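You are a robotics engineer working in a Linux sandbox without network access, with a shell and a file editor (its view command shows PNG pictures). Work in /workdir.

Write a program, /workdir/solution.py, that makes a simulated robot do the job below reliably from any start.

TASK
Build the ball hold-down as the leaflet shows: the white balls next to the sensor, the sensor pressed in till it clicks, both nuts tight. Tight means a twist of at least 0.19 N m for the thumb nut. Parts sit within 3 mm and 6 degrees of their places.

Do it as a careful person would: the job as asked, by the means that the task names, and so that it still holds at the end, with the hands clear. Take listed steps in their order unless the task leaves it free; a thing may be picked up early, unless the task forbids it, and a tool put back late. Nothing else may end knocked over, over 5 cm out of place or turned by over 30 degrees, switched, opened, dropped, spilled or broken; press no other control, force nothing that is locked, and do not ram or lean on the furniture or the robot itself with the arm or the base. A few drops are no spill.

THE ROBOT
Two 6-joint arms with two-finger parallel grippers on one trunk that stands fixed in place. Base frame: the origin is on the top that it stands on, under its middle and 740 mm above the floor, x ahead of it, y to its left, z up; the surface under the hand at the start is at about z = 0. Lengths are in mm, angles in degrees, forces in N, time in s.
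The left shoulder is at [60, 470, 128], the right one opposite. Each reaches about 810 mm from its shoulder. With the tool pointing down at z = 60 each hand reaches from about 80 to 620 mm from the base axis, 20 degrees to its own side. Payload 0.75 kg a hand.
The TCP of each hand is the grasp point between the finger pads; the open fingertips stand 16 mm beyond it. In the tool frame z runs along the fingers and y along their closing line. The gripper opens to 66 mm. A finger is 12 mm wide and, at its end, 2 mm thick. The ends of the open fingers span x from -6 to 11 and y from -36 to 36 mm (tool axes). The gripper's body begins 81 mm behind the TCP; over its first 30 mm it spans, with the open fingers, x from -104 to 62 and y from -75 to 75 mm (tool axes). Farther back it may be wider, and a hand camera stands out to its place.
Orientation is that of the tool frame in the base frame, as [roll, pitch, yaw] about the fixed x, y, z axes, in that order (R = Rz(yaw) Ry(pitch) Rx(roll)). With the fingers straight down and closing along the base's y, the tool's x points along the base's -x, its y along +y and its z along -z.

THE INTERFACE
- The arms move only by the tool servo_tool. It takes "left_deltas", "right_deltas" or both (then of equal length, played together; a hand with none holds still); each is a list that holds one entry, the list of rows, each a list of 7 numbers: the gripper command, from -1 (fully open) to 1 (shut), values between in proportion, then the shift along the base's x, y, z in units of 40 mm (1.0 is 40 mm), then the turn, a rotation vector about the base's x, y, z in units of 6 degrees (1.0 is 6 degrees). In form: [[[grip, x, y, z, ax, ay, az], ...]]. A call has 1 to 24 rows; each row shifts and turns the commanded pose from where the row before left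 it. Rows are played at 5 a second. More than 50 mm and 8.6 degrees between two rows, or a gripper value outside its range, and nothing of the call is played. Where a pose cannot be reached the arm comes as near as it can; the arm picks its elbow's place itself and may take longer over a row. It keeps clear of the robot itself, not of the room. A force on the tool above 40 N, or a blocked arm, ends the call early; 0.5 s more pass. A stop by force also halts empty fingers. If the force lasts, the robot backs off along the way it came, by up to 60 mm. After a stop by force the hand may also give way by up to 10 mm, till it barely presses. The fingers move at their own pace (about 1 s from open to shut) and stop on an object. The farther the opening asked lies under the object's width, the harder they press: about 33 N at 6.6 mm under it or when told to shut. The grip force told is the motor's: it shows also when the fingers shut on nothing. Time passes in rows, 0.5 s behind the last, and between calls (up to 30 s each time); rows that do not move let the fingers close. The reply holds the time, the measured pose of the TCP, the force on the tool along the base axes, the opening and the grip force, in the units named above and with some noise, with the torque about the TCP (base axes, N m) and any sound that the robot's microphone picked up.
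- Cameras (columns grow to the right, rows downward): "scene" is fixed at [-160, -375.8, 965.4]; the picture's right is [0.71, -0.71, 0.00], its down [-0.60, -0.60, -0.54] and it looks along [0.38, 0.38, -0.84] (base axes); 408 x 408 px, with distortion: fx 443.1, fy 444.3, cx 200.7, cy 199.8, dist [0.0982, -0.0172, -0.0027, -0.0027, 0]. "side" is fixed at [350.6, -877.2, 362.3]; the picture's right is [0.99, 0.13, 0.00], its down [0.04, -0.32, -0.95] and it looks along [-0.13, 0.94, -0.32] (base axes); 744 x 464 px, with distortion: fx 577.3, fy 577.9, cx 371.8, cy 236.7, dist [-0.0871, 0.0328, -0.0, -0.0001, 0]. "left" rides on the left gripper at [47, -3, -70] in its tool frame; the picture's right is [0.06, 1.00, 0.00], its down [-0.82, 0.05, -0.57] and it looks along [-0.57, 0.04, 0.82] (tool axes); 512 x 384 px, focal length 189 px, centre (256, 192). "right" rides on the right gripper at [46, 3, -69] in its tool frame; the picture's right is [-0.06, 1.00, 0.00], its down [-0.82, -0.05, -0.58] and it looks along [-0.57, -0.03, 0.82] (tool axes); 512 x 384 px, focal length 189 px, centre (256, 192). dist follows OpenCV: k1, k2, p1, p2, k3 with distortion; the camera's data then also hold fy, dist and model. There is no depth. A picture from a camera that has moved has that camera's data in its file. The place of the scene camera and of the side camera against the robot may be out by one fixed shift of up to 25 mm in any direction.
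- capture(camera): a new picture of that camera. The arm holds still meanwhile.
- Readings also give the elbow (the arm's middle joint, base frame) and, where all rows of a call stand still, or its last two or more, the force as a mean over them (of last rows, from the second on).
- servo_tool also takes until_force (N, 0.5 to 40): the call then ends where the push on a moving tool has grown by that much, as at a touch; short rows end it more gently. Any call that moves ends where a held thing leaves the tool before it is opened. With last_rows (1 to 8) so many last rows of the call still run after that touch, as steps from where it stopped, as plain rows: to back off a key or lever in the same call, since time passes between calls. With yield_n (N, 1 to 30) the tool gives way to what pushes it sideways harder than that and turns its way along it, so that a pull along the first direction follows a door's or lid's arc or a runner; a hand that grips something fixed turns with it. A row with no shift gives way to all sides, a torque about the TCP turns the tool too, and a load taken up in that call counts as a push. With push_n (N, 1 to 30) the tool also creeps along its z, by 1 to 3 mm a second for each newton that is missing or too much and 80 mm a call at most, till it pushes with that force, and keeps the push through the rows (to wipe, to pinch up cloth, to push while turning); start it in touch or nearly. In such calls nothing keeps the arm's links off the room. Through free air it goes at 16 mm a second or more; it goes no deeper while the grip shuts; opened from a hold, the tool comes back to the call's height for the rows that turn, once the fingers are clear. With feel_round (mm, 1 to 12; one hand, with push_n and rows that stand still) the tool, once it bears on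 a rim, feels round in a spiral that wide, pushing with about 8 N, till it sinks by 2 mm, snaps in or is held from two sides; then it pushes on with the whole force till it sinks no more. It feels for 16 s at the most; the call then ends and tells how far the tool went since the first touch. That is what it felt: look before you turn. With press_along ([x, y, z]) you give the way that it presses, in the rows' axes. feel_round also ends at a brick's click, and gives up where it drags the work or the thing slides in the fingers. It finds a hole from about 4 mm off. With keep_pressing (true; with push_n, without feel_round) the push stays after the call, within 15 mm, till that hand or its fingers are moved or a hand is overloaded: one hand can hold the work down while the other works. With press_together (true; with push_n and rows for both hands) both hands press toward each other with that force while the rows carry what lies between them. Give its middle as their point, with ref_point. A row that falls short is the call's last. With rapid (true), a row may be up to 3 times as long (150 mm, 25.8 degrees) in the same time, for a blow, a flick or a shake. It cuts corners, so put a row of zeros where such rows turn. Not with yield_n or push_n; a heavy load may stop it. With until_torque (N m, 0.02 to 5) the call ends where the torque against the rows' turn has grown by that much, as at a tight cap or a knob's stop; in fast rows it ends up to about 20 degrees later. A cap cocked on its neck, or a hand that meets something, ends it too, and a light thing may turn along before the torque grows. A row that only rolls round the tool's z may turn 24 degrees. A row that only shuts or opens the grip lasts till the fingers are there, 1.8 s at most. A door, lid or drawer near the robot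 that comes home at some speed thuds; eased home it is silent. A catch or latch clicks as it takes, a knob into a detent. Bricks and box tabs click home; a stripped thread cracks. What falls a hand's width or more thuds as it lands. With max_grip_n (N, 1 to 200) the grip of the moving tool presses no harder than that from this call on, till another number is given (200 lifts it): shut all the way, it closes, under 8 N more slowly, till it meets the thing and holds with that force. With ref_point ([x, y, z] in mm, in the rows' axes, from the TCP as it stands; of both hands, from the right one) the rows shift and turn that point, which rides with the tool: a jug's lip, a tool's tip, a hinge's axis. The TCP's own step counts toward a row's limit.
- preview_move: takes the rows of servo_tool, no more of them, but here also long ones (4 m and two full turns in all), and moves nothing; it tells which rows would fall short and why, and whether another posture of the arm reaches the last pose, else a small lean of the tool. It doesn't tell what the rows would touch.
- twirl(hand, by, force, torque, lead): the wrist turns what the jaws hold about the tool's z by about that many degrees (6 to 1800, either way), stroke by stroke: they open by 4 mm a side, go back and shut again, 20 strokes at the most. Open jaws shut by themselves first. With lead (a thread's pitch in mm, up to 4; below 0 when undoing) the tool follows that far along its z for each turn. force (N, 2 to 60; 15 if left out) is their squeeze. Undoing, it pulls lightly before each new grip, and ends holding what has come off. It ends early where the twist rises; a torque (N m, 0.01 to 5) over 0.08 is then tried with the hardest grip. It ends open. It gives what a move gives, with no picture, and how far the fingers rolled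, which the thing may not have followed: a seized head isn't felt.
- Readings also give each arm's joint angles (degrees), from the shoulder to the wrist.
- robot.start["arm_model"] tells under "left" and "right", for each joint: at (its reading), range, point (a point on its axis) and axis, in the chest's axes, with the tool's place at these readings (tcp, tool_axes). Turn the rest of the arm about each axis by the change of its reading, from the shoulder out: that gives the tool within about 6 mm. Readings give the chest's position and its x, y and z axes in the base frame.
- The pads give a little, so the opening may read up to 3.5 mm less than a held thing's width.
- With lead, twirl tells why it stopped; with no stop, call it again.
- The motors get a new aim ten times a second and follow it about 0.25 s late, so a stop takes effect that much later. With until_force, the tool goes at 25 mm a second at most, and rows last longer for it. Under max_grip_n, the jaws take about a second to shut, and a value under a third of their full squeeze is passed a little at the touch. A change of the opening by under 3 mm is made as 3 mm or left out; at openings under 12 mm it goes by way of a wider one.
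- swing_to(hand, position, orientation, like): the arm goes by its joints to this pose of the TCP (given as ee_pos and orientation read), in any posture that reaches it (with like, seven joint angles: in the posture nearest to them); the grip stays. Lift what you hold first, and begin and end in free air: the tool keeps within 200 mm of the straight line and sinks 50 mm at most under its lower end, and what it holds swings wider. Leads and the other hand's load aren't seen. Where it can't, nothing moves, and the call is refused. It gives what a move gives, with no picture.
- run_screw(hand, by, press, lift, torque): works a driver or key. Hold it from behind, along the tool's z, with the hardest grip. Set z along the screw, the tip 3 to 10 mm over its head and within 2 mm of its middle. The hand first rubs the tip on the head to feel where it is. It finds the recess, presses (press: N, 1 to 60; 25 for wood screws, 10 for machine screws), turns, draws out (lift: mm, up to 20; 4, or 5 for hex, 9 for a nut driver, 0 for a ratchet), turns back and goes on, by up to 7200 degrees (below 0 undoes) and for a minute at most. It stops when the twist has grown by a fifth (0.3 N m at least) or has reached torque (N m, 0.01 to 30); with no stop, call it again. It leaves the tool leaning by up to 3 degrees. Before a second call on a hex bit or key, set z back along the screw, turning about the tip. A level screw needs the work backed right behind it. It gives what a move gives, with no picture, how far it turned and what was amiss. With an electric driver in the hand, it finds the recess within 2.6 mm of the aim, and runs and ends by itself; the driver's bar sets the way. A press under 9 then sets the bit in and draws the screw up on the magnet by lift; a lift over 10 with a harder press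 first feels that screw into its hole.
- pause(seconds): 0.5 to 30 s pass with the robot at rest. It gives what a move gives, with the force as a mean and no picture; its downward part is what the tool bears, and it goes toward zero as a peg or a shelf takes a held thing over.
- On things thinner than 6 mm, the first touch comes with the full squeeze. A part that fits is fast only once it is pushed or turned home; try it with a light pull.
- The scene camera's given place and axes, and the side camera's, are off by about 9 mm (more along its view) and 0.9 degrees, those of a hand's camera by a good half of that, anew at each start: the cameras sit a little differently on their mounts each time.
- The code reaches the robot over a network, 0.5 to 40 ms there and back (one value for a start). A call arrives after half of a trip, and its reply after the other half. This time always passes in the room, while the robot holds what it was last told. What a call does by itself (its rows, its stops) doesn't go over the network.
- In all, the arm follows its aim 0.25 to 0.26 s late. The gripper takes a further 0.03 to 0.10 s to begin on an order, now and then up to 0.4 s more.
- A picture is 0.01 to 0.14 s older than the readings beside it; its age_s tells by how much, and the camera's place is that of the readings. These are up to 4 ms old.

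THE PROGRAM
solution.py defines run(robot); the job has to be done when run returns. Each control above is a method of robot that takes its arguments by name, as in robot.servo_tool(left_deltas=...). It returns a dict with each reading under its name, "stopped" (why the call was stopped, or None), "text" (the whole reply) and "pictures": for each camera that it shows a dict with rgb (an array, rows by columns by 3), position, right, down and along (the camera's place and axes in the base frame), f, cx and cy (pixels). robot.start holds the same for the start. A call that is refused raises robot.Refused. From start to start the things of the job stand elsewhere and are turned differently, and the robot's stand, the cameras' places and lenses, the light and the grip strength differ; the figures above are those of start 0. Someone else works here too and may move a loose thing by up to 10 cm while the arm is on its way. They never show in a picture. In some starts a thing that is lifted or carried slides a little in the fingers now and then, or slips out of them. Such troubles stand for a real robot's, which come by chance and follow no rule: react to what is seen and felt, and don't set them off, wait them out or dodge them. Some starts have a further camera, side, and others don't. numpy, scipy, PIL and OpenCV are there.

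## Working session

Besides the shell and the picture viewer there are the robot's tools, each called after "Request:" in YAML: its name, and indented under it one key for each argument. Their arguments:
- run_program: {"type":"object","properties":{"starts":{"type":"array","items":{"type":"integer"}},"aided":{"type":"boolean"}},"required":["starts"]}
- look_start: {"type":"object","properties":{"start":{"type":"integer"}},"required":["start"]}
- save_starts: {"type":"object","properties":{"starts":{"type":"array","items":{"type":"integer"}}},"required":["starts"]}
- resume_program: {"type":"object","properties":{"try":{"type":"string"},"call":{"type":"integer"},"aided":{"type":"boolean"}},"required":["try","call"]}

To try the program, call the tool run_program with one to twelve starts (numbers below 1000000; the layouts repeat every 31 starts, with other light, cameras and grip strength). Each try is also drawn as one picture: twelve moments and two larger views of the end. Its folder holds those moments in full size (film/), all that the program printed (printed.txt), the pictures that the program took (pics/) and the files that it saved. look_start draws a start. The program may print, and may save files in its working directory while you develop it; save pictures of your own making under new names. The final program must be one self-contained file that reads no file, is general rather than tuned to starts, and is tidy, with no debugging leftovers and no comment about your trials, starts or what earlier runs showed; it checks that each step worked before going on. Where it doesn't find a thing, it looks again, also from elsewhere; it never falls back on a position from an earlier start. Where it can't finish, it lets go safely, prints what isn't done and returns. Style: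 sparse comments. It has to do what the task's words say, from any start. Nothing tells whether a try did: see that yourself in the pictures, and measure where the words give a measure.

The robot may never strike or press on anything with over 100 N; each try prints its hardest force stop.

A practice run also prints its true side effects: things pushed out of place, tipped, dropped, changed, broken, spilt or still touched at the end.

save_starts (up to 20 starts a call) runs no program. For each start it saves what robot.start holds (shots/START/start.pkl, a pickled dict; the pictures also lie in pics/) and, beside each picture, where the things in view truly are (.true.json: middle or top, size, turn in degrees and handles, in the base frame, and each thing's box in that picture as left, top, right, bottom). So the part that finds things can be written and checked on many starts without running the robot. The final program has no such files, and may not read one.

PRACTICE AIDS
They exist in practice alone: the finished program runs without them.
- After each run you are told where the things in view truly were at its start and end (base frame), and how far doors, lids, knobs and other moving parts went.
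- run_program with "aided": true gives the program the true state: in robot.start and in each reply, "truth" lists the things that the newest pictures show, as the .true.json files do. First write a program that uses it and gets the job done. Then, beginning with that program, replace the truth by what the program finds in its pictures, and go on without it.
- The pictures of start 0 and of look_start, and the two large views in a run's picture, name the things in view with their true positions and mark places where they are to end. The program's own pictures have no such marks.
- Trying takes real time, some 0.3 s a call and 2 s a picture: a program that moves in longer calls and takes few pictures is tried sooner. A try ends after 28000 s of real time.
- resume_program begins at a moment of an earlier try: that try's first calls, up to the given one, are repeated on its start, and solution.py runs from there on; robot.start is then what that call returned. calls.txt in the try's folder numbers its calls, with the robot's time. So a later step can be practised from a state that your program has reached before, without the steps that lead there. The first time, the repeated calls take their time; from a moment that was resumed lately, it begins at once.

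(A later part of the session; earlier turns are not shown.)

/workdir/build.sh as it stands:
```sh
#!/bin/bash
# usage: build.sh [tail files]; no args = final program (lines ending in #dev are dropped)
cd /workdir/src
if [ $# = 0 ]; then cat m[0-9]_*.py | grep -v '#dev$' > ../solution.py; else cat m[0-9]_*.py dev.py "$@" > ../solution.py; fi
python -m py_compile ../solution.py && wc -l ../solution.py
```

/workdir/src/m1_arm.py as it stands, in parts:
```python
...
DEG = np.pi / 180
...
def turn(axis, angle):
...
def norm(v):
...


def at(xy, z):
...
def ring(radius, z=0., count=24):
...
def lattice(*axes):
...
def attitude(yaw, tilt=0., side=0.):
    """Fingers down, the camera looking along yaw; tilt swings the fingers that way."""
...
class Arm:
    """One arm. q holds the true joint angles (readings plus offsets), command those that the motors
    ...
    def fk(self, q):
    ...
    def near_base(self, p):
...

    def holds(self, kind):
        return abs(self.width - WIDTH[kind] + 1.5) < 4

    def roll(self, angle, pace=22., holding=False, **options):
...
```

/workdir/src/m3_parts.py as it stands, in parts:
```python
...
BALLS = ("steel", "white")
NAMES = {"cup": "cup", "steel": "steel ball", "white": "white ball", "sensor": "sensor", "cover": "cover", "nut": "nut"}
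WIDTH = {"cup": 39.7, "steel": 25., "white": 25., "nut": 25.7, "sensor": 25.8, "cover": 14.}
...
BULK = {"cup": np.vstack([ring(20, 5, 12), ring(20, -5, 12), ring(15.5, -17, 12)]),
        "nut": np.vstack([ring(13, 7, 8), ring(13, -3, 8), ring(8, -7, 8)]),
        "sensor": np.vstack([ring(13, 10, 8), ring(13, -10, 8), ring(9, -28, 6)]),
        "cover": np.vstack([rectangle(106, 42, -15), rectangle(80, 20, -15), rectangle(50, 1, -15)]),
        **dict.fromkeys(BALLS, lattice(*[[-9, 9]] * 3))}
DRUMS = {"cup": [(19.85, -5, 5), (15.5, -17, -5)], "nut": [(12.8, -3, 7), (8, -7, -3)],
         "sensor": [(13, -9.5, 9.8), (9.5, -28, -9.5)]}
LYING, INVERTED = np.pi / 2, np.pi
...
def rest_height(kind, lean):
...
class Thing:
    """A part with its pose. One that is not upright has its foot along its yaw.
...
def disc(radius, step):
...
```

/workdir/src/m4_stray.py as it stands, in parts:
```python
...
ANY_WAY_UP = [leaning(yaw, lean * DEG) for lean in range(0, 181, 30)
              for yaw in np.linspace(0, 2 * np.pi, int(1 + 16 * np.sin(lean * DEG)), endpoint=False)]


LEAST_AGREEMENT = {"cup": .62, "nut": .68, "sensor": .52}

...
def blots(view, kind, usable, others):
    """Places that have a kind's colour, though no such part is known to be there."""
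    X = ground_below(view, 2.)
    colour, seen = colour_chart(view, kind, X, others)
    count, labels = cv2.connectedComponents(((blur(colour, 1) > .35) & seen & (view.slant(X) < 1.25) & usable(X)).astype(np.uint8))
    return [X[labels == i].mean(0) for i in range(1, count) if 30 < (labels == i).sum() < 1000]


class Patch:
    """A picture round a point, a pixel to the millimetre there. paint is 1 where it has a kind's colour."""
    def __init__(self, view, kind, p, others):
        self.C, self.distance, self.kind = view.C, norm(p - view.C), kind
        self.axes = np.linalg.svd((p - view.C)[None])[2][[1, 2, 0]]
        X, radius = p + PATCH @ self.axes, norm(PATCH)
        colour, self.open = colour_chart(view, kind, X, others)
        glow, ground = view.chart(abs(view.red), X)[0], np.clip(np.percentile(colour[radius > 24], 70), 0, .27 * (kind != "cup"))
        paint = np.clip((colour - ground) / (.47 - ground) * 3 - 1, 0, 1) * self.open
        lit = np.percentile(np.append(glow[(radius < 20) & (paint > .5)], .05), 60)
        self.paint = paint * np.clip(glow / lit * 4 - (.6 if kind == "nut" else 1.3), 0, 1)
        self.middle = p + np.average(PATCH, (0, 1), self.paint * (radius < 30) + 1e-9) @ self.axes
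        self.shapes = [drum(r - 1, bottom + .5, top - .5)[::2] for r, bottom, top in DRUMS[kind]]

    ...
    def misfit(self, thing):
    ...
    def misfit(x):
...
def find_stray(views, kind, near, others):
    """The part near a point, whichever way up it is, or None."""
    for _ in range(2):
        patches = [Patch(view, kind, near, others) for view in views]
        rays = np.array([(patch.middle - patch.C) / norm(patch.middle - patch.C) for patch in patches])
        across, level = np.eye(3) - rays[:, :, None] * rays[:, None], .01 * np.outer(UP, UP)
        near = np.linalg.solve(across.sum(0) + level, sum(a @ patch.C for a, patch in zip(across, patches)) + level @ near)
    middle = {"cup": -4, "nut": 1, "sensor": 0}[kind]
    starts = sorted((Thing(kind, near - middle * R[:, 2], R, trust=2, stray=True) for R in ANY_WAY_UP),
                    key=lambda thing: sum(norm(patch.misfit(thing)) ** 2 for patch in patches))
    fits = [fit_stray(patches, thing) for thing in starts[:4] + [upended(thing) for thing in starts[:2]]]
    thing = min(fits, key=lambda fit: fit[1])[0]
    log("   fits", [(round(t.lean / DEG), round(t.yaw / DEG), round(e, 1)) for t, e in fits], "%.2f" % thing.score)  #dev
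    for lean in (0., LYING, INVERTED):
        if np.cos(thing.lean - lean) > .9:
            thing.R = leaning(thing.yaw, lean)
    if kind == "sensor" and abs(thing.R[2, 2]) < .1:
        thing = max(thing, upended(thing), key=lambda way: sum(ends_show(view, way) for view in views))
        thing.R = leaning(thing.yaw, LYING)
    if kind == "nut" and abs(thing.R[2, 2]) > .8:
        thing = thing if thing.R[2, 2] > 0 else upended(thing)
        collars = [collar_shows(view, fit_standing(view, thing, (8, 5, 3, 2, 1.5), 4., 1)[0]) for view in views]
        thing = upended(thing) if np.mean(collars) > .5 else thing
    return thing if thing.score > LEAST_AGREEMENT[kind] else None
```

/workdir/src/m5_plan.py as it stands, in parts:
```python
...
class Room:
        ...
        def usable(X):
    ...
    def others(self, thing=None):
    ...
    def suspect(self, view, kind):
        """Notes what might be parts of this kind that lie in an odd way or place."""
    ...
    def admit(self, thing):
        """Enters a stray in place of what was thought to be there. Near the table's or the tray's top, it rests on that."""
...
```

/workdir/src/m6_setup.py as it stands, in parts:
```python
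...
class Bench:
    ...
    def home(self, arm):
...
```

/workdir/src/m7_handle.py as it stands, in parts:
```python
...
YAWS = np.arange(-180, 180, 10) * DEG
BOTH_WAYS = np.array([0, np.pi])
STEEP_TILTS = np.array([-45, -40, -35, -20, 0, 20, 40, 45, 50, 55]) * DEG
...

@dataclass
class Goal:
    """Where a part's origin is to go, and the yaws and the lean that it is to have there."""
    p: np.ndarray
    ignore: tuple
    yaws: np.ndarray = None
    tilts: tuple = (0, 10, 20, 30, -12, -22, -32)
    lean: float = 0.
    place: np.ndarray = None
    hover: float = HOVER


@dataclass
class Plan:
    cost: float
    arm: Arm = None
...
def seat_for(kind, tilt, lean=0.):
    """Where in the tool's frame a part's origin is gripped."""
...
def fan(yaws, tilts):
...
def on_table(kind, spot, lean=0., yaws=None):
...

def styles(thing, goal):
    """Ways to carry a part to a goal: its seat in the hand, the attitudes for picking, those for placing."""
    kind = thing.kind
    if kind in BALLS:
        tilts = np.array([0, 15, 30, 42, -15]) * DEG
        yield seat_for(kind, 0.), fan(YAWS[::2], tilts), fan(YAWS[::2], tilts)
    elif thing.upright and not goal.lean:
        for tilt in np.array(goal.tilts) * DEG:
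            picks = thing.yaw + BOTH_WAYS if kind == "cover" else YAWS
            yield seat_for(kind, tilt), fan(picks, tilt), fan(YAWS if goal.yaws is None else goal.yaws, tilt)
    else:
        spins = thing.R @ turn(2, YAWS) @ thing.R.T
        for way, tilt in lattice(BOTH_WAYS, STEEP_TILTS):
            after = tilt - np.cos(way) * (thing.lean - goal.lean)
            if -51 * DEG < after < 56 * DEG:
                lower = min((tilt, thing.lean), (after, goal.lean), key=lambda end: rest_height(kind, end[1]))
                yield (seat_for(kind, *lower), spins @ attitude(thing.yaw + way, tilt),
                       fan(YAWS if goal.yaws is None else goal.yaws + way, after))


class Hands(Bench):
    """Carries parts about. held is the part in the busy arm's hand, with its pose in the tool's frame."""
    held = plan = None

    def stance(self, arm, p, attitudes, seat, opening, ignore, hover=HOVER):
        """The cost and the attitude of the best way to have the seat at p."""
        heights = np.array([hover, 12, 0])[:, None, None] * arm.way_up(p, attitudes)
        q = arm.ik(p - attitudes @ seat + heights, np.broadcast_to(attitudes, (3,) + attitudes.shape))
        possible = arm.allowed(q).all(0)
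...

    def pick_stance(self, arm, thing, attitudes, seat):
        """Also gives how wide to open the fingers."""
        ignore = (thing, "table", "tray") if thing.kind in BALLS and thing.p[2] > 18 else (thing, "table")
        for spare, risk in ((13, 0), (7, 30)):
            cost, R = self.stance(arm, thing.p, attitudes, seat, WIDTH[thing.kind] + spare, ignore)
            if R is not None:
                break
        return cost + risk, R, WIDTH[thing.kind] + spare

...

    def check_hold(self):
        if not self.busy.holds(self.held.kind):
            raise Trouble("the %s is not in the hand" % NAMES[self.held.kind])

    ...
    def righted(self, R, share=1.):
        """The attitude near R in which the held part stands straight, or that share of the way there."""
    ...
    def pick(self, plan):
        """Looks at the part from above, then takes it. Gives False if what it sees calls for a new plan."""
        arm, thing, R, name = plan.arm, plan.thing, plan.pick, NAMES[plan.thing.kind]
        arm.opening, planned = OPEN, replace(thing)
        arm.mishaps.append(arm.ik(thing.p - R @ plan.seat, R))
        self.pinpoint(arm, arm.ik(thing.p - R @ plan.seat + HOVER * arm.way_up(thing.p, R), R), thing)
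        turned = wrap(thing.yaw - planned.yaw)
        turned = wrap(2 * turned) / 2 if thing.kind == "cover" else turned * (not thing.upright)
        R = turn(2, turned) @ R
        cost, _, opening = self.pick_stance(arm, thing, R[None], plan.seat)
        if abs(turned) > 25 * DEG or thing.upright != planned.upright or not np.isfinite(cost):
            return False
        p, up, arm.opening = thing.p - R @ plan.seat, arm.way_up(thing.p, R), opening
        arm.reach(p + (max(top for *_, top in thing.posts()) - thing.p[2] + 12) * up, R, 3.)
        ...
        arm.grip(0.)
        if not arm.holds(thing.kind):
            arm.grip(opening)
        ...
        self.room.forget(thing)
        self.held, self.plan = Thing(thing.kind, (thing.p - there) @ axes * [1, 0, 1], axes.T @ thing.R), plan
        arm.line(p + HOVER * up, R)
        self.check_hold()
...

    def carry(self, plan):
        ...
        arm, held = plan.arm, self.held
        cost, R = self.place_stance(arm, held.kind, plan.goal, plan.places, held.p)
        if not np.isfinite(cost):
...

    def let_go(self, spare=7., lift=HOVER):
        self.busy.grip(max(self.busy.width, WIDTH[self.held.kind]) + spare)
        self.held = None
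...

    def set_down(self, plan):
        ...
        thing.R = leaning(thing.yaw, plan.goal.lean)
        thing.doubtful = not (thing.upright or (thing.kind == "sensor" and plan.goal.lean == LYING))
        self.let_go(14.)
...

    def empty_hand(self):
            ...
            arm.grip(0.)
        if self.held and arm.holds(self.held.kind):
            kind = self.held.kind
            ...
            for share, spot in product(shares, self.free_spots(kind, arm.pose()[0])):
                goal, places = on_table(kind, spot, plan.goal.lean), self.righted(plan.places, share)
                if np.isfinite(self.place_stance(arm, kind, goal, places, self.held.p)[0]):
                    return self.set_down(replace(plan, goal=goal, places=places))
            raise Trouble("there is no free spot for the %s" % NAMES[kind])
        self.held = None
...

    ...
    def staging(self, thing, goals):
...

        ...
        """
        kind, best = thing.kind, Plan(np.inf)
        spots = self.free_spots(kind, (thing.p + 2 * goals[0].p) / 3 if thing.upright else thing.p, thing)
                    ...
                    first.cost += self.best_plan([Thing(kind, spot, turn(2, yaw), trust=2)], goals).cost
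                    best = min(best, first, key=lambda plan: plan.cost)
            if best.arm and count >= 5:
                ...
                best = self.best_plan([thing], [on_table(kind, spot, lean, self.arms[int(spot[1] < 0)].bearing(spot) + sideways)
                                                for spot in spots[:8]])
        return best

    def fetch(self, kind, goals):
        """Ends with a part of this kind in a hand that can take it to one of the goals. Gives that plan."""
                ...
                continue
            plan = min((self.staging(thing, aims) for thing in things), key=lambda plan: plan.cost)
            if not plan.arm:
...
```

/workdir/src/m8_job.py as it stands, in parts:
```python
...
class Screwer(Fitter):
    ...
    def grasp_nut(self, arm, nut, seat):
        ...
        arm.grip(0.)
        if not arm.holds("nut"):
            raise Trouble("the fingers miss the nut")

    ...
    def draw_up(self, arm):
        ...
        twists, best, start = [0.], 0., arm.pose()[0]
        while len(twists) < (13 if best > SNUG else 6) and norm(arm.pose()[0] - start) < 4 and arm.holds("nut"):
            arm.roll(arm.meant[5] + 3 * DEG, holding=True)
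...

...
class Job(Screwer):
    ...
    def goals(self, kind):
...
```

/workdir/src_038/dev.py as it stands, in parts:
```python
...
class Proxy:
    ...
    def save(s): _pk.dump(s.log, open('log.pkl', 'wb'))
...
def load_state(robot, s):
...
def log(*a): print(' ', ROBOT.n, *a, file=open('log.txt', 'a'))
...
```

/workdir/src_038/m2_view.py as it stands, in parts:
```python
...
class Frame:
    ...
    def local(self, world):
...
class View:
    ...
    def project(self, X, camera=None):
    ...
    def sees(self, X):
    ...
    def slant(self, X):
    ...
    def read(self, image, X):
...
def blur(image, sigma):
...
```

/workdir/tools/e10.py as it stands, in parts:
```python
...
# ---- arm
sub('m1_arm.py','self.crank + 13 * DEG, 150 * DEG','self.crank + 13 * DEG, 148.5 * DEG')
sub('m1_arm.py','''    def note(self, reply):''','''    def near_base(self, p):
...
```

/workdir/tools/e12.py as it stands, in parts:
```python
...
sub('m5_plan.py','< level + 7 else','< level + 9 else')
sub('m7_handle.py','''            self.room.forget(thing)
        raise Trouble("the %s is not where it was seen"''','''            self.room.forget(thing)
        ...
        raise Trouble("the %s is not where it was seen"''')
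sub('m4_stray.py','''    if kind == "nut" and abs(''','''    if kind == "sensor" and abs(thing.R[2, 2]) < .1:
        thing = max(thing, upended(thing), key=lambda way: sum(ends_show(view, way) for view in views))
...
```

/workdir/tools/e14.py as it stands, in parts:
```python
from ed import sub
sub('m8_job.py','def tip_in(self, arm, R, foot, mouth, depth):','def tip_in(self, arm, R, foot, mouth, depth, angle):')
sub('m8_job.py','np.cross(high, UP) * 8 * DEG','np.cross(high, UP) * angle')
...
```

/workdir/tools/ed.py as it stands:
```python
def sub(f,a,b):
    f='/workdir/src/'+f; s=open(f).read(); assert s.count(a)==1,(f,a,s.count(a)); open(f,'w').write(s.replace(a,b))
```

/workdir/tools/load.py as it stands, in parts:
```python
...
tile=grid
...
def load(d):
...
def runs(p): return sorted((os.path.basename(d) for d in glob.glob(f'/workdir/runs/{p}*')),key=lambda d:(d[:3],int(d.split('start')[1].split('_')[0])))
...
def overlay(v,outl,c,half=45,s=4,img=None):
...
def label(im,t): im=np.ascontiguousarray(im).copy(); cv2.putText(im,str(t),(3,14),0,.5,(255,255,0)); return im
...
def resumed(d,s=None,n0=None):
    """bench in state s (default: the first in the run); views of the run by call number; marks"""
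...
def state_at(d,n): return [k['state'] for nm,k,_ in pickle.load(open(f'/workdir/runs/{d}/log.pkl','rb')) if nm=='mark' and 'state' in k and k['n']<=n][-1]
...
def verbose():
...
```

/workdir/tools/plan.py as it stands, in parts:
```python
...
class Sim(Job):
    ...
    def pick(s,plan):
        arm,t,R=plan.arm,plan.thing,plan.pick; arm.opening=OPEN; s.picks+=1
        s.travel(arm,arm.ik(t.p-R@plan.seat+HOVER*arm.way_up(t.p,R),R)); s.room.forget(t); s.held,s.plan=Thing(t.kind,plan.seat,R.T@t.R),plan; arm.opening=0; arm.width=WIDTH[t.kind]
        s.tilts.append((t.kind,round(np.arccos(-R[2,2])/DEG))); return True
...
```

View /workdir/v/a.png

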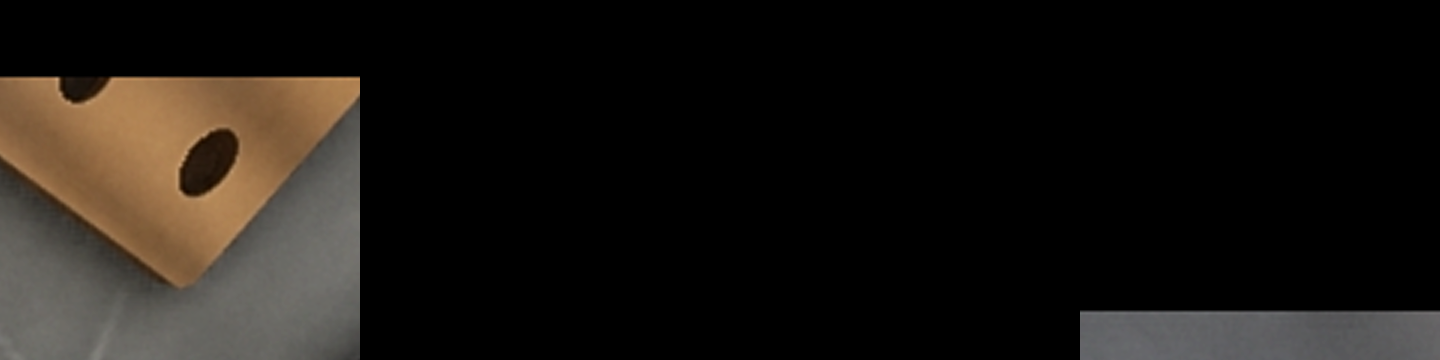

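```bash
cd /workdir/tools; cat > e15.py <<'E'
from ed import sub
sub('m4_stray.py','''    count, labels = cv2.connectedComponents(((blur(colour, 1) > .35) & seen & (view.slant(X) < 1.25) & usable(X)).astype(np.uint8))
    return [X[labels == i].mean(0) for i in range(1, count) if 30 < (labels == i).sum() < 1000]
''','''    count, labels = cv2.connectedComponents(((blur(colour, 1) > .35) & seen & usable(X)).astype(np.uint8))
    plain = cv2.erode((view.sees(X) & (view.slant(X) < 1.25)).astype(np.uint8), disc(1, 1))
    return [X[cells].mean(0) for cells in (labels == i for i in range(1, count))
            if 30 < cells.sum() < 1000 and plain[cells].all()]
''')
E
python e15.py; cat > su2.py <<'E'
from load import *
import collections
cnt=collections.Counter()
for d in runs('037')+runs('038'):
    L=pickle.load(open(f'/workdir/runs/{d}/log.pkl','rb')); S=[(k['n'],k['state']) for nm,k,_ in L if nm=='mark' and 'state' in k]
    b=resumed(d); 
    for n,v in b.V.items():
        if v.C[2]<200 or n<S[0][0]-30: continue
        st=([s for m,s in S if m<=n] or [S[0][1]])[-1]; room=load_state(None,st).room; base=list(room.things)
        for kind in DRUMS:
            room.things=list(base); room.suspect(v,kind); cnt[kind]+=1
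            for t in room.things[len(base):]:
                tr=[(x['name'],x['tilt']) for x in v.truth or [] if norm(np.array(x['centre'])[:2]-t.p[:2])<25]
                if not any(kind in x[0] for x in tr): print(d,n,kind,t.p.round(),room.carrier.local(t.p).round()[:2],'%.2f'%t.score,tr,v.truth is not None)
print(cnt)
E
timeout 570 python su2.py | cut -c1-170 | head -70
```

```text
037_start39 276 nut [ 506. -349.   13.] [420. 213.] 0.80 [] True
037_start39 276 sensor [ 506. -349.   13.] [420. 214.] 0.79 [] True
037_start40 328 sensor [449. -66.  13.] [131. 168.] 0.72 [('thumb nut', 0)] True
037_start40 345 sensor [449. -67.  13.] [131. 167.] 0.75 [('thumb nut', 0)] True
037_start40 359 sensor [447. -66.  13.] [130. 166.] 0.83 [('thumb nut', 0)] True
037_start40 373 sensor [444. -65.  13.] [130. 163.] 0.73 [('thumb nut', 0)] True
037_start40 375 sensor [444. -64.  13.] [129. 163.] 0.84 [('thumb nut', 0)] True
037_start40 391 sensor [445. -63.  13.] [128. 163.] 0.82 [('thumb nut', 0)] True
037_start41 38 sensor [ 280. -211.   13.] [248.  29.] 0.55 [] True
037_start48 269 nut [ 431. -366.   13.] [408. 121.] 0.83 [] True
037_start48 269 sensor [ 432. -365.   13.] [408. 122.] 0.82 [] True
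037_start48 290 nut [ 481. -410.   13.] [457. 169.] 0.85 [] True
037_start48 290 sensor [ 482. -412.   13.] [458. 169.] 0.82 [] True
037_start51 336 sensor [414. -88.  13.] [-207.    3.] 0.69 [('thumb nut', 180)] True
037_start51 338 sensor [410. -91.  13.] [-203.    5.] 0.75 [('thumb nut', 180)] True
037_start51 368 sensor [178.  78.  13.] [  29. -165.] 0.72 [('thumb nut', 180)] True
037_start51 403 sensor [170. 122.  13.] [  36. -208.] 0.73 [('thumb nut', 180)] True
037_start51 466 sensor [170. 103.  13.] [  36. -189.] 0.76 [('thumb nut', 180)] True
037_start51 494 sensor [203.  92.  13.] [   4. -179.] 0.75 [('thumb nut', 180)] True
037_start51 496 sensor [205.  94.  13.] [   1. -180.] 0.74 [('thumb nut', 180)] True
037_start51 535 sensor [172.  97.  13.] [  35. -184.] 0.75 [('thumb nut', 180)] True
037_start51 564 nut [173. 101.  13.] [  34. -188.] 0.89 [] True
037_start51 564 sensor [172.  99.  13.] [  35. -186.] 0.72 [] True
037_start51 594 nut [172. 100.  13.] [  34. -186.] 0.89 [] True
037_start51 594 sensor [172.  98.  13.] [  35. -184.] 0.73 [] True
037_start51 623 sensor [174.  91.  13.] [  32. -178.] 0.74 [('thumb nut', 180)] True
038_start52 38 sensor [ 196. -240.   13.] [-252.  -31.] 0.53 [('steel ball', 0)] True
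038_start52 324 sensor [ 400. -175.   13.] [ -72. -153.] 0.73 [('thumb nut', 180)] True
038_start52 379 sensor [388.  48.  38.] [94. -3.] 0.78 [('thumb nut', 180)] True
038_start52 646 sensor [438.  68.  13.] [141. -30.] 0.65 [] True
038_start52 969 sensor [462.  41.  13.] [135. -65.] 0.56 [] True
038_start52 973 sensor [457.  37.  13.] [128. -63.] 0.58 [] True
038_start52 977 sensor [461.  40.  13.] [133. -65.] 0.58 [] True
038_start53 321 sensor [ 378. -217.   13.] [-33. 236.] 0.85 [('thumb nut', 0)] True
038_start58 46 sensor [ 232. -161.   13.] [-219.   44.] 0.70 [] True
038_start58 375 sensor [231.  47.  13.] [-10.  71.] 0.58 [('thumb nut', 90)] True
038_start58 377 sensor [233.  48.  13.] [-10.  70.] 0.59 [('thumb nut', 90)] True
038_start58 388 sensor [235.  50.  13.] [-7. 68.] 0.72 [('thumb nut', 90)] True
038_start58 390 sensor [229.  49.  13.] [-9. 74.] 0.54 [('thumb nut', 90)] True
038_start58 415 nut [ 295. -174.   13.] [-222.  -19.] 0.74 [] True
038_start58 415 sensor [ 294. -180.   13.] [-228.  -19.] 0.69 [] True
038_start58 434 sensor [234.  50.  13.] [-9. 68.] 0.56 [('thumb nut', 90)] True
038_start58 442 nut [ 699. -435.   13.] [-430. -456.] 0.72 [] True
038_start58 442 sensor [ 697. -434.   13.] [-429. -453.] 0.56 [] True
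038_start58 455 sensor [234.  48.  13.] [-11.  68.] 0.65 [('thumb nut', 90)] True
038_start58 466 sensor [232.  47.  13.] [-12.  70.] 0.57 [('thumb nut', 90)] True
038_start58 489 sensor [235.  50.  13.] [-9. 67.] 0.57 [('thumb nut', 90)] True
038_start58 506 sensor [233.  47.  13.] [-12.  69.] 0.64 [('thumb nut', 90)] True
038_start58 508 sensor [233.  50.  13.] [-9. 69.] 0.68 [('thumb nut', 90)] True
038_start61 266 nut [164. -65.  13.] [-61. 160.] 0.88 [] True
038_start61 266 sensor [163. -66.  13.] [-62. 161.] 0.88 [] True
038_start61 269 nut [150. -86.  13.] [-77. 180.] 0.85 [] True
038_start61 269 sensor [151. -84.  13.] [-76. 178.] 0.87 [] True
038_start73 132 nut [369. 603.  13.] [-578.   75.] 0.79 [] True
038_start73 132 sensor [366. 602.  13.] [-577.   72.] 0.63 [] True
Counter({'cup': 573, 'nut': 573, 'sensor': 573})
```

```bash
cd /workdir/tools; python - <<'E'
from load import *
ims=[]
for d,n,p in [('037_start39',276,(506,-349)),('037_start48',269,(431,-366)),('037_start48',290,(481,-410)),('038_start61',266,(164,-65)),('038_start73',132,(369,603)),('038_start58',442,(699,-435)),('037_start41',38,(280,-211)),('038_start58',46,(232,-161))]:
    b=resumed(d); v=b.V[n]; p=at(p,13); ims.append(label(overlay(v,[v.project(p+ring(13))],p,45,3),f'{d[-2:]} {n}'))
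    for k in('nut','sensor'):
        pa=Patch(v,k,p,[]); t=find_stray([v],k,p,[]); print(d,n,k,t and '%.1f'%norm(pa.misfit(t)),end='; ')
    print()
save('a.png',tile(ims,4))
E
```

```text
037_start39 276 nut 3.5; 037_start39 276 sensor 3.0; 
037_start48 269 nut 4.3; 037_start48 269 sensor 2.4; 
037_start48 290 nut 4.1; 037_start48 290 sensor 2.4; 
038_start61 266 nut 2.5; 038_start61 266 sensor 2.3; 
038_start73 132 nut 2.2; 038_start73 132 sensor 3.9; 
038_start58 442 nut 17.2; 038_start58 442 sensor None; 
037_start41 38 nut None; 037_start41 38 sensor 14.1; 
038_start58 46 nut 11.5; 038_start58 46 sensor 10.5; 
```

View /workdir/v/a.png

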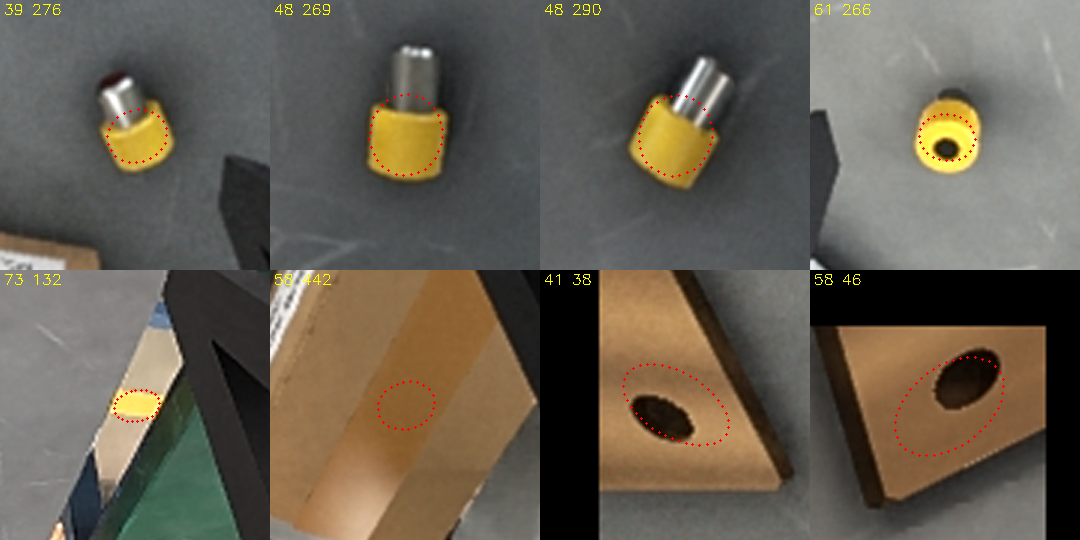

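```bash
cd /workdir/tools; cat > e16.py <<'E'
from ed import sub
sub('m4_stray.py','''        self.paint = paint * np.clip(glow / lit * 4 - (.6 if kind == "nut" else 1.3), 0, 1)
''','''        paint *= np.clip(glow / lit * 4 - (.6 if kind == "nut" else 1.3), 0, 1)
        labels = cv2.connectedComponents((paint > .1).astype(np.uint8))[1]
        self.paint = paint * np.isin(labels, labels[radius < 22])
''')
sub('m4_stray.py','thing = min(fits, key=lambda fit: fit[1])[0]','thing, misfit = min(fits, key=lambda fit: fit[1])')
sub('m4_stray.py','return thing if thing.score > LEAST_AGREEMENT[kind] else None','return thing if thing.score > LEAST_AGREEMENT[kind] and misfit < 9 * np.sqrt(len(views)) else None')
sub('m4_stray.py','''        for yaw in np.linspace(0, 2 * np.pi, int(1 + 16 * np.sin(lean * DEG)), endpoint=False)]


LEAST''','''        for yaw in np.linspace(0, 2 * np.pi, int(1 + 16 * np.sin(lean * DEG)), endpoint=False)]
LEAST''')
E
python e16.py; cat sd2.py; timeout 500 python sd2.py | cut -c1-150 | tail -40
```

```text
from sd import *
import sys
import itertools
rng=np.random.default_rng(0); ims=[]
if len(sys.argv)>1: verbose()
for d,t,V,H in dataset():
    for c in ([0,1,2],[2,3,4],[1]):
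        t0=time.time(); vs=[V[i] for i in c]; f=find_stray(vs,t.kind,t.p+rng.normal(0,5,3),[]) or Thing(t.kind,t.p*0,np.eye(3))
        print(t.kind,round(t.lean/DEG),c,'axis err %.0f'%(np.arccos(np.clip(f.R[:,2]@t.R[:,2],-1,1))/DEG),(f.p-t.p).round(1),'score %.2f'%f.score,'%.1fs'%(time.time()-t0),end=' | ')
        if c[0]==0: ims+=[pic(Patch(v,t.kind,f.p,[]),f) for v in vs]
    print()
save('a.png',tile(ims,12))
cup 0 [0, 1, 2] axis err 0 [-1.5  3.   0. ] score 0.79 0.4s | cup 0 [2, 3, 4] axis err 0 [-1.7  3.6  0.4] score 0.79 0.5s | cup 0 [1] axis err 180 [-0
nut 90 [0, 1, 2] axis err 2 [4.7 3.9 2.7] score 0.85 0.5s | nut 90 [2, 3, 4] axis err 1 [4.6 4.  2.3] score 0.85 0.5s | nut 90 [1] axis err 153 [6.2 0
nut 180 [0, 1, 2] axis err 0 [4.3 4.1 3.9] score 0.90 0.5s | nut 180 [2, 3, 4] axis err 0 [4.2 3.6 2.6] score 0.91 0.5s | nut 180 [1] axis err 0 [5.  
nut 90 [0, 1, 2] axis err 2 [4.3 3.  3. ] score 0.90 0.5s | nut 90 [2, 3, 4] axis err 1 [4.3 3.  1.8] score 0.87 0.5s | nut 90 [1] axis err 1 [4.2 1.9
nut 0 [0, 1, 2] axis err 0 [3.7 3.  2.5] score 0.90 0.5s | nut 0 [2, 3, 4] axis err 0 [4.1 2.3 0.8] score 0.91 0.5s | nut 0 [1] axis err 0 [ 5.5  4.5 
sensor 180 [0, 1, 2] axis err 0 [-0.7  0.3  4.2] score 0.69 0.5s | sensor 180 [2, 3, 4] axis err 0 [-0.1 -0.2  1.9] score 0.71 0.5s | sensor 180 [1] a
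sensor 90 [0, 1, 2] axis err 1 [6.4 0.4 0.9] score 0.81 0.5s | sensor 90 [2, 3, 4] axis err 4 [7. 1. 1.] score 0.81 0.4s | sensor 90 [1] axis err 3 [6
sensor 0 [0, 1, 2] axis err 0 [-0.8  0.2  1.4] score 0.93 0.4s | sensor 0 [2, 3, 4] axis err 0 [-0.2 -0.3  2.1] score 0.94 0.4s | sensor 0 [1] axis er
cup 90 [0, 1, 2] axis err 0 [-1.6  2.6 -0.5] score 0.88 0.4s | cup 90 [2, 3, 4] axis err 0 [-1.5  2.6  0.1] score 0.89 0.5s | cup 90 [1] axis err 0 [-
cup 180 [0, 1, 2] axis err 0 [-1.4  2.1 -1.4] score 0.89 0.4s | cup 180 [2, 3, 4] axis err 0 [-1.4  1.3 -1.8] score 0.89 0.5s | cup 180 [1] axis err 0
cup 90 [0, 1, 2] axis err 0 [-1.8  2.7 -0.6] score 0.88 0.4s | cup 90 [2, 3, 4] axis err 1 [-1.6  2.7  0.2] score 0.89 0.5s | cup 90 [1] axis err 1 [-
cup 0 [0, 1, 2] axis err 0 [-1.1  3.   0.5] score 0.80 0.5s | cup 0 [2, 3, 4] axis err 0 [-1.5  3.1  0.1] score 0.80 0.5s | cup 0 [1] axis err 180 [-0
nut 90 [0, 1, 2] axis err 1 [3.1 4.  1.6] score 0.88 0.5s | nut 90 [2, 3, 4] axis err 1 [3.2 4.  1.4] score 0.84 0.5s | nut 90 [1] axis err 34 [3.  5.
sensor 180 [0, 1, 2] axis err 0 [-0.4 -3.6  5.2] score 0.68 0.5s | sensor 180 [2, 3, 4] axis err 0 [-0.3 -2.9  7.3] score 0.67 0.6s | sensor 180 [1] a
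sensor 90 [0, 1, 2] axis err 1 [ 0.2 -3.4  2. ] score 0.82 0.5s | sensor 90 [2, 3, 4] axis err 0 [-0.1 -3.5  2.6] score 0.82 0.5s | sensor 90 [1] axis
sensor 0 [0, 1, 2] axis err 0 [ 0.1 -3.   3.9] score 0.93 0.5s | sensor 0 [2, 3, 4] axis err 0 [-0.3 -2.8  5.1] score 0.94 0.5s | sensor 0 [1] axis er
```

```bash
cd /workdir/tools; cat > pl3.py <<'E'
from plan import *
Sim.clear_doubts=lambda s,k:None
verbose()
def go(d,n,kind,ns,near):
    b=resumed(d,state_at(d,n)); b.held=None; b.room.things=[t for t in b.room.things if t.kind!=kind]
    t=find_stray([b.V[i] for i in ns],kind,np.array(near,float),b.room.others()); b.room.admit(t); print(d,t.p,t.lean/DEG,t.yaw/DEG,b.room.carrier.local(t.p),b.room.carrier.yaw/DEG)
    b.__class__=Sim; b.picks=0; b.tilts=[]
    for a in b.arms: a.q=a.meant=b.home(a)
    t0=time.time()
    try: p=b.fetch(kind,b.goals(kind)); print('ok',b.tilts,p.cost)
    except Trouble as e: print('FAIL',e)
    print('%.0fs'%(time.time()-t0))
go('038_start58',376,'nut',[375,388,390],(231,47,13))
go('038_start56',156,'cup',[154,158,166],(217,179,38))
go('038_start57',138,'cup',[135,141,151],(327,263,13))
go('037_start51',339,'nut',[336,338,340],(414,-89,13))
E
timeout 500 python pl3.py
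```

```text
        fits [(98, -149, np.float64(3.4)), (84, 28, np.float64(4.2)), (84, 28, np.float64(4.2)), (98, -149, np.float64(3.5)), (84, 28, np.float64(4.2)), (98, -150, np.float64(3.4))] 0.83
038_start58 [230.97  46.01  12.8 ] 90.0 -150.15891362541177 [-11.39  71.08 -13.2 ] 83.01261272675804
FAIL no plan
9s
        fits [(18, -1, np.float64(4.6)), (18, -158, np.float64(4.6)), (18, -120, np.float64(4.6)), (18, 164, np.float64(4.6)), (173, 0, np.float64(7.2)), (173, -158, np.float64(7.2))] 0.80
038_start56 [217.31 178.54  37.97] 0.0 164.16990818521762 [ 51.7  -29.48  11.97] -173.73255492594308
ok [('cup', 0)] 8.986095460557816
0s
        fits [(23, 160, np.float64(8.6)), (25, 3, np.float64(8.5)), (24, 121, np.float64(8.5)), (177, 180, np.float64(5.0)), (176, 160, np.float64(5.0)), (178, 0, np.float64(5.0))] 0.88
038_start57 [329.88 264.3    5.  ] 180.0 -0.004271107094618915 [-78.07 296.43 -21.  ] -18.20803515099179
     relay cup left [329.88 264.3    5.  ] [350.   150.    19.85] 90.0
     relay cup left [350.   150.    19.85] [290. 150.  17.] 0.0
ok [('cup', 35), ('cup', 50), ('cup', 20)] 15.311805143930709
4s
        fits [(14, 0, np.float64(3.1)), (170, 180, np.float64(3.4)), (15, 124, np.float64(3.1)), (12, 163, np.float64(3.1)), (173, 0, np.float64(3.4)), (15, 179, np.float64(3.2))] 0.89
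037_start51 [415.34 -89.29   7.  ] 180.0 123.58538531846885 [-208.37    3.48  -19.  ] -179.7824766631003
     relay nut right [415.34 -89.29   7.  ] [350.   90.   12.8] 90.0
     relay nut left [350.   90.   12.8] [290.  150.   12.8] 90.0
     relay nut left [290.  150.   12.8] [260. 180.   7.] 0.0
ok [('nut', 40), ('nut', 0), ('nut', 50), ('nut', 10)] 6.707710338092731
12s
```

```bash
cd /workdir/tools; cat > e17.py <<'E'
from ed import sub
sub('m1_arm.py','''    def holds(self, kind):
        return abs(self.width - WIDTH[kind] + 1.5) < 4
''','''    def holds(self, span):
        return abs(self.width - span + 1.5) < 4
''')
f='m7_handle.py'
sub(f,'''@dataclass
class Plan:
    cost: float
    arm: Arm = None
    thing: Thing = None
    goal: Goal = None
    seat: np.ndarray = None
    pick: np.ndarray = None
    places: np.ndarray = None
''','''@dataclass
class Plan:
    """A way to carry a part: its seat in the hand, the span that is gripped, the attitudes for picking and placing."""
    seat: np.ndarray = None
    span: float = None
    picks: np.ndarray = None
    places: np.ndarray = None
    cost: float = 0.
    arm: Arm = None
    thing: Thing = None
    goal: Goal = None


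NO_PLAN = Plan(cost=np.inf)
''')
s=open('/workdir/src/'+f).read()
a=s.index('def styles(thing, goal):'); b=s.index('class Hands(Bench):')
s=s[:a]+'''def styles(thing, goal):
    """The ways to carry a part to a goal. One that lies and is to stay so may also be taken by its ends."""
    kind, span, yaws = thing.kind, WIDTH[thing.kind], YAWS if goal.yaws is None else goal.yaws
    if kind in BALLS:
        attitudes = fan(YAWS[::2], np.array([0, 15, 30, 42, -15]) * DEG)
        yield Plan(seat_for(kind, 0.), span, attitudes, attitudes)
    elif thing.upright and not goal.lean:
        for tilt in np.array(goal.tilts) * DEG:
            picks = thing.yaw + BOTH_WAYS if kind == "cover" else YAWS
            yield Plan(seat_for(kind, tilt), span, fan(picks, tilt), fan(yaws, tilt))
    else:
        spins = thing.R @ turn(2, YAWS) @ thing.R.T
        for way, tilt in lattice(BOTH_WAYS, STEEP_TILTS):
            after = tilt - np.cos(way) * (thing.lean - goal.lean)
            if -51 * DEG < after < 56 * DEG:
                lower = min((tilt, thing.lean), (after, goal.lean), key=lambda end: rest_height(kind, end[1]))
                yield Plan(seat_for(kind, *lower), span, spins @ attitude(thing.yaw + way, tilt), fan(yaws + way, after))
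        if goal.lean == LYING and abs(thing.lean - LYING) < .1:
            top, foot = DRUMS[kind][0][2], DRUMS[kind][1][1]
            for way, tilt in lattice(BOTH_WAYS - np.pi / 2, [0, 20 * DEG, -20 * DEG]):
                seat = seat_for(kind, tilt, LYING) - [0, np.sin(way) * (top + foot) / 2, 0]
                yield Plan(seat, top - foot, fan(thing.yaw + way, tilt), fan(yaws + way, tilt), 20.)


'''+s[b:]
a=s.index('    def pick_stance('); b=s.index('    def check_hold(')
s=s[:a]+'''    def pick_stance(self, plan):
        """Also gives how wide to open the fingers."""
        thing = plan.thing
        ignore = (thing, "table", "tray") if thing.kind in BALLS and thing.p[2] > 18 else (thing, "table")
        for spare, risk in ((13, 0), (7, 30)):
            cost, R = self.stance(plan.arm, thing.p, plan.picks, plan.seat, plan.span + spare, ignore)
            if R is not None:
                break
        return cost + risk, R, plan.span + spare

    def place_stance(self, plan, seat):
        return self.stance(plan.arm, plan.goal.p, plan.places, seat, plan.span + 7, plan.goal.ignore, plan.goal.hover)

    def best_plan(self, things, goals):
        """The cheapest plan, with the one attitude to pick in."""
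        best, placing, picking = NO_PLAN, {}, {}
        for arm, thing, (i, goal) in product(self.arms, things, enumerate(goals)):
            for j, style in enumerate(styles(thing, goal)):
                plan = replace(style, arm=arm, thing=thing, goal=goal)
                key = arm, i, j, (thing.kind == "cover" or not thing.upright) and thing
                if key not in placing:
                    placing[key] = self.place_stance(plan, plan.seat)[0]
                plan.cost += placing[key] + 2 * (arm is not self.busy) + 3 * (thing.trust < 2)
                if plan.cost < best.cost:
                    if (arm, thing, j) not in picking:
                        picking[arm, thing, j] = self.pick_stance(plan)
                    cost, R, _ = picking[arm, thing, j]
                    best = min(best, replace(plan, cost=plan.cost + cost, picks=R), key=cheapness)
        return best

'''+s[b:]
open('/workdir/src/'+f,'w').write(s)
sub(f,'NO_PLAN = Plan(cost=np.inf)\n','NO_PLAN = Plan(cost=np.inf)\n\n\ndef cheapness(plan):\n    return plan.cost\n')
sub(f,'if not self.busy.holds(self.held.kind):','if not self.busy.holds(self.plan.span):')
sub(f,'plan.arm, plan.thing, plan.pick, NAMES','plan.arm, plan.thing, plan.picks, NAMES')
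sub(f,'self.pick_stance(arm, thing, R[None], plan.seat)','self.pick_stance(replace(plan, picks=R[None]))')
sub(f,'if not arm.holds(thing.kind):','if not arm.holds(plan.span):')
sub(f,'''        self.held, self.plan = Thing(thing.kind, (thing.p - there) @ axes * [1, 0, 1], axes.T @ thing.R), plan
''','''        x, _, z = (thing.p - there) @ axes
        self.held, self.plan = Thing(thing.kind, np.array([x, plan.seat[1], z]), axes.T @ thing.R), plan
''')
sub(f,'self.place_stance(arm, held.kind, plan.goal, plan.places, held.p)','self.place_stance(plan, held.p)')
sub(f,'max(self.busy.width, WIDTH[self.held.kind])','max(self.busy.width, self.plan.span)')
sub(f,'if self.held and arm.holds(self.held.kind):','if self.held and arm.holds(plan.span):')
sub(f,'''                goal, places = on_table(kind, spot, plan.goal.lean), self.righted(plan.places, share)
                if np.isfinite(self.place_stance(arm, kind, goal, places, self.held.p)[0]):
                    return self.set_down(replace(plan, goal=goal, places=places))
''','''                aside = replace(plan, goal=on_table(kind, spot, plan.goal.lean), places=self.righted(plan.places, share))
                if np.isfinite(self.place_stance(aside, self.held.p)[0]):
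                    return self.set_down(aside)
''')
sub(f,'kind, best = thing.kind, Plan(np.inf)','kind, best = thing.kind, NO_PLAN')
sub(f,'best = min(best, first, key=lambda plan: plan.cost)','best = min(best, first, key=cheapness)')
sub(f,'for thing in things), key=lambda plan: plan.cost)','for thing in things), key=cheapness)')
sub('m8_job.py','if not arm.holds("nut"):','if not arm.holds(WIDTH["nut"]):')
sub('m8_job.py','and arm.holds("nut"):','and arm.holds(WIDTH["nut"]):')
sub(f,'cheapness(plan):','cost_of(plan):')
s=open('/workdir/src/'+f).read().replace('key=cheapness','key=cost_of'); open('/workdir/src/'+f,'w').write(s)
E
python e17.py; sed -i 's/plan.thing,plan.pick;/plan.thing,plan.picks;/; s/arm.width=WIDTH\[t.kind\]/arm.width=plan.span/' plan.py; grep -n "\.pick\b\|holds(\|place_stance\|pick_stance\|best_plan" ../src/m*.py ../src/x2.py | cut -c1-170; timeout 500 python pl3.py | grep -v fits
```

```text
../src/m1_arm.py:281:    def holds(self, span):
../src/m7_handle.py:103:    def pick_stance(self, plan):
../src/m7_handle.py:113:    def place_stance(self, plan, seat):
../src/m7_handle.py:116:    def best_plan(self, things, goals):
../src/m7_handle.py:124:                    placing[key] = self.place_stance(plan, plan.seat)[0]
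../src/m7_handle.py:128:                        picking[arm, thing, j] = self.pick_stance(plan)
../src/m7_handle.py:134:        if not self.busy.holds(self.plan.span):
../src/m7_handle.py:245:        cost, _, opening = self.pick_stance(replace(plan, picks=R[None]))
../src/m7_handle.py:255:        if not arm.holds(plan.span):
../src/m7_handle.py:269:        cost, R = self.place_stance(plan, held.p)
../src/m7_handle.py:298:        if self.held and arm.holds(plan.span):
../src/m7_handle.py:303:                if np.isfinite(self.place_stance(aside, self.held.p)[0]):
../src/m7_handle.py:327:                first = self.best_plan([thing], [on_table(kind, spot, 0., yaw + BOTH_WAYS if kind == "cover" else None)])
../src/m7_handle.py:329:                    first.cost += self.best_plan([Thing(kind, spot, turn(2, yaw), trust=2)], goals).cost
../src/m7_handle.py:336:                best = self.best_plan([thing], [on_table(kind, spot, lean, self.arms[int(spot[1] < 0)].bearing(spot) + sideways)
../src/m7_handle.py:349:            plan = self.best_plan([thing for thing in things if thing.upright], aims)
../src/m7_handle.py:351:                if self.pick(plan):
../src/m7_handle.py:361:            if self.pick(plan):
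../src/m8_job.py:184:        if not arm.holds(WIDTH["nut"]):
../src/m8_job.py:199:        while len(twists) < (13 if best > SNUG else 6) and norm(arm.pose()[0] - start) < 4 and arm.holds(WIDTH["nut"]):
../src/x2.py:21:                plan = job.best_plan(things, goals)
../src/x2.py:23:                if not job.pick(plan): log('replan'); break
038_start58 [230.97  46.01  12.8 ] 90.0 -150.15891362541177 [-11.39  71.08 -13.2 ] 83.01261272675804
FAIL no plan
9s
038_start56 [217.31 178.54  37.97] 0.0 164.16990818521762 [ 51.7  -29.48  11.97] -173.73255492594308
ok [('cup', 0)] 8.986095460557816
0s
038_start57 [329.88 264.3    5.  ] 180.0 -0.004271107094618915 [-78.07 296.43 -21.  ] -18.20803515099179
     relay cup left [329.88 264.3    5.  ] [350.   150.    19.85] 90.0
     relay cup left [350.   150.    19.85] [290. 150.  17.] 0.0
ok [('cup', 35), ('cup', 50), ('cup', 20)] 15.311805143930709
3s
037_start51 [415.34 -89.29   7.  ] 180.0 123.58538531846885 [-208.37    3.48  -19.  ] -179.7824766631003
     relay nut right [415.34 -89.29   7.  ] [350.   90.   12.8] 90.0
     relay nut left [350.   90.   12.8] [290.  150.   12.8] 90.0
     relay nut left [290.  150.   12.8] [260. 180.   7.] 0.0
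ok [('nut', 40), ('nut', 0), ('nut', 50), ('nut', 10)] 6.707710338092731
13s
```

```bash
cd /workdir/tools; cat > e18.py <<'E'
from ed import sub
f='m7_handle.py'
s=open('/workdir/src/'+f).read()
a=s.index('        if goal.lean == LYING and abs(thing.lean'); b=s.index('class Hands(Bench):')
s=s[:a]+'''

def rough_styles(thing, goal):
    """Ways to draw a part out of a tight place, whichever way round the fingers meet it."""
    for yaw, tilt in lattice(YAWS[::2], [0, 20 * DEG, -20 * DEG]):
        across = BULK[thing.kind] @ thing.R.T @ attitude(yaw)[:, 1]
        seat = seat_for(thing.kind, tilt, thing.lean) - [0, (across.min() + across.max()) / 2, 0]
        yield Plan(seat, np.ptp(across), fan(yaw, tilt), fan(YAWS[::3], tilt), rough=True)


'''+s[b:]
open('/workdir/src/'+f,'w').write(s)
sub(f,'"""The ways to carry a part to a goal. One that lies and is to stay so may also be taken by its ends."""','"""The ways to carry a part to a goal."""')
sub(f,'''    cost: float = 0.
    arm: Arm = None
    thing: Thing = None
    goal: Goal = None
''','''    rough: bool = False
    cost: float = 0.
    arm: Arm = None
    thing: Thing = None
    goal: Goal = None

    @property
    def gripped(self):
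        return self.arm.width > 8 if self.rough else self.arm.holds(self.span)
''')
sub(f,'def best_plan(self, things, goals):','def best_plan(self, things, goals, ways=styles):')
sub(f,'enumerate(styles(thing, goal))','enumerate(ways(thing, goal))')
sub(f,'if not self.busy.holds(self.plan.span):','if not self.plan.gripped:')
sub(f,'if not arm.holds(plan.span):','if not plan.gripped:')
sub(f,'if self.held and arm.holds(plan.span):','if self.held and plan.gripped:')
sub(f,'thing.doubtful = not (thing.upright or (thing.kind == "sensor" and plan.goal.lean == LYING))','thing.doubtful = plan.rough or not (thing.upright or (thing.kind == "sensor" and plan.goal.lean == LYING))')
sub(f,'''                                                for spot in spots[:8]])
''','''                                                for spot in spots[:8]])
        if not best.arm and not thing.upright:
            best = self.best_plan([thing], [on_table(kind, spot, thing.lean) for spot in spots[:4]], rough_styles)
''')
E
python e18.py; timeout 500 python pl3.py | grep -v fits | head -8
```

```text
038_start58 [230.97  46.01  12.8 ] 90.0 -150.15891362541177 [-11.39  71.08 -13.2 ] 83.01261272675804
     relay nut left [230.97  46.01  12.8 ] [110.  180.   12.8] 90.0
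     relay nut left [110.  180.   12.8] [110. 240.   7.] 0.0
ok [('nut', 0), ('nut', 50), ('nut', 0)] 3.3993498742093067
18s
038_start56 [217.31 178.54  37.97] 0.0 164.16990818521762 [ 51.7  -29.48  11.97] -173.73255492594308
ok [('cup', 0)] 8.986095460557816
0s
```

```bash
cd /workdir; cat > src/x7.py <<'E'

# practice: lets go of parts in mid-carry, to exercise the recovery
_rng = np.random.default_rng(); _due = {'cup': [1, 0, 1, 0, 1], 'sensor': [0, 1], 'nut': [1, 0, 1, 1]}; _now = [None]
_carry, _rows, _steps = Hands.carry, Arm.rows, Job.steps
def carry(self, plan):
    due = _due.get(self.held.kind)
    if due and (plan.goal.place is not None or self.held.kind == 'sensor') and due.pop(0): _now[0] = _rng.uniform(.25, .95)
    return _carry(self, plan)
def rows(self, aims):
    r = _rows(self, aims)
    if _now[0] and self.opening == 0 and len(r) > 4 and not self.near_base(self.fk(aims[-1])[0]):
        k = max(0, int(_now[0] * len(r)) - 2); _now[0] = None; log('LET GO at', self.fk(aims[min(k + 3, len(r))])[0])
        for row in r[k:k + 4]: row[0] = -.7
        r += [[1.] + [0.] * 6] * 5
    return r
Hands.carry, Arm.rows = carry, rows
Job.steps = lambda self: [s for i, s in enumerate(_steps(self)) if i in (0, 1, 4, 5, 6, 7)]
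E
./build.sh x7.py
```

```text
2224 ../solution.py
```

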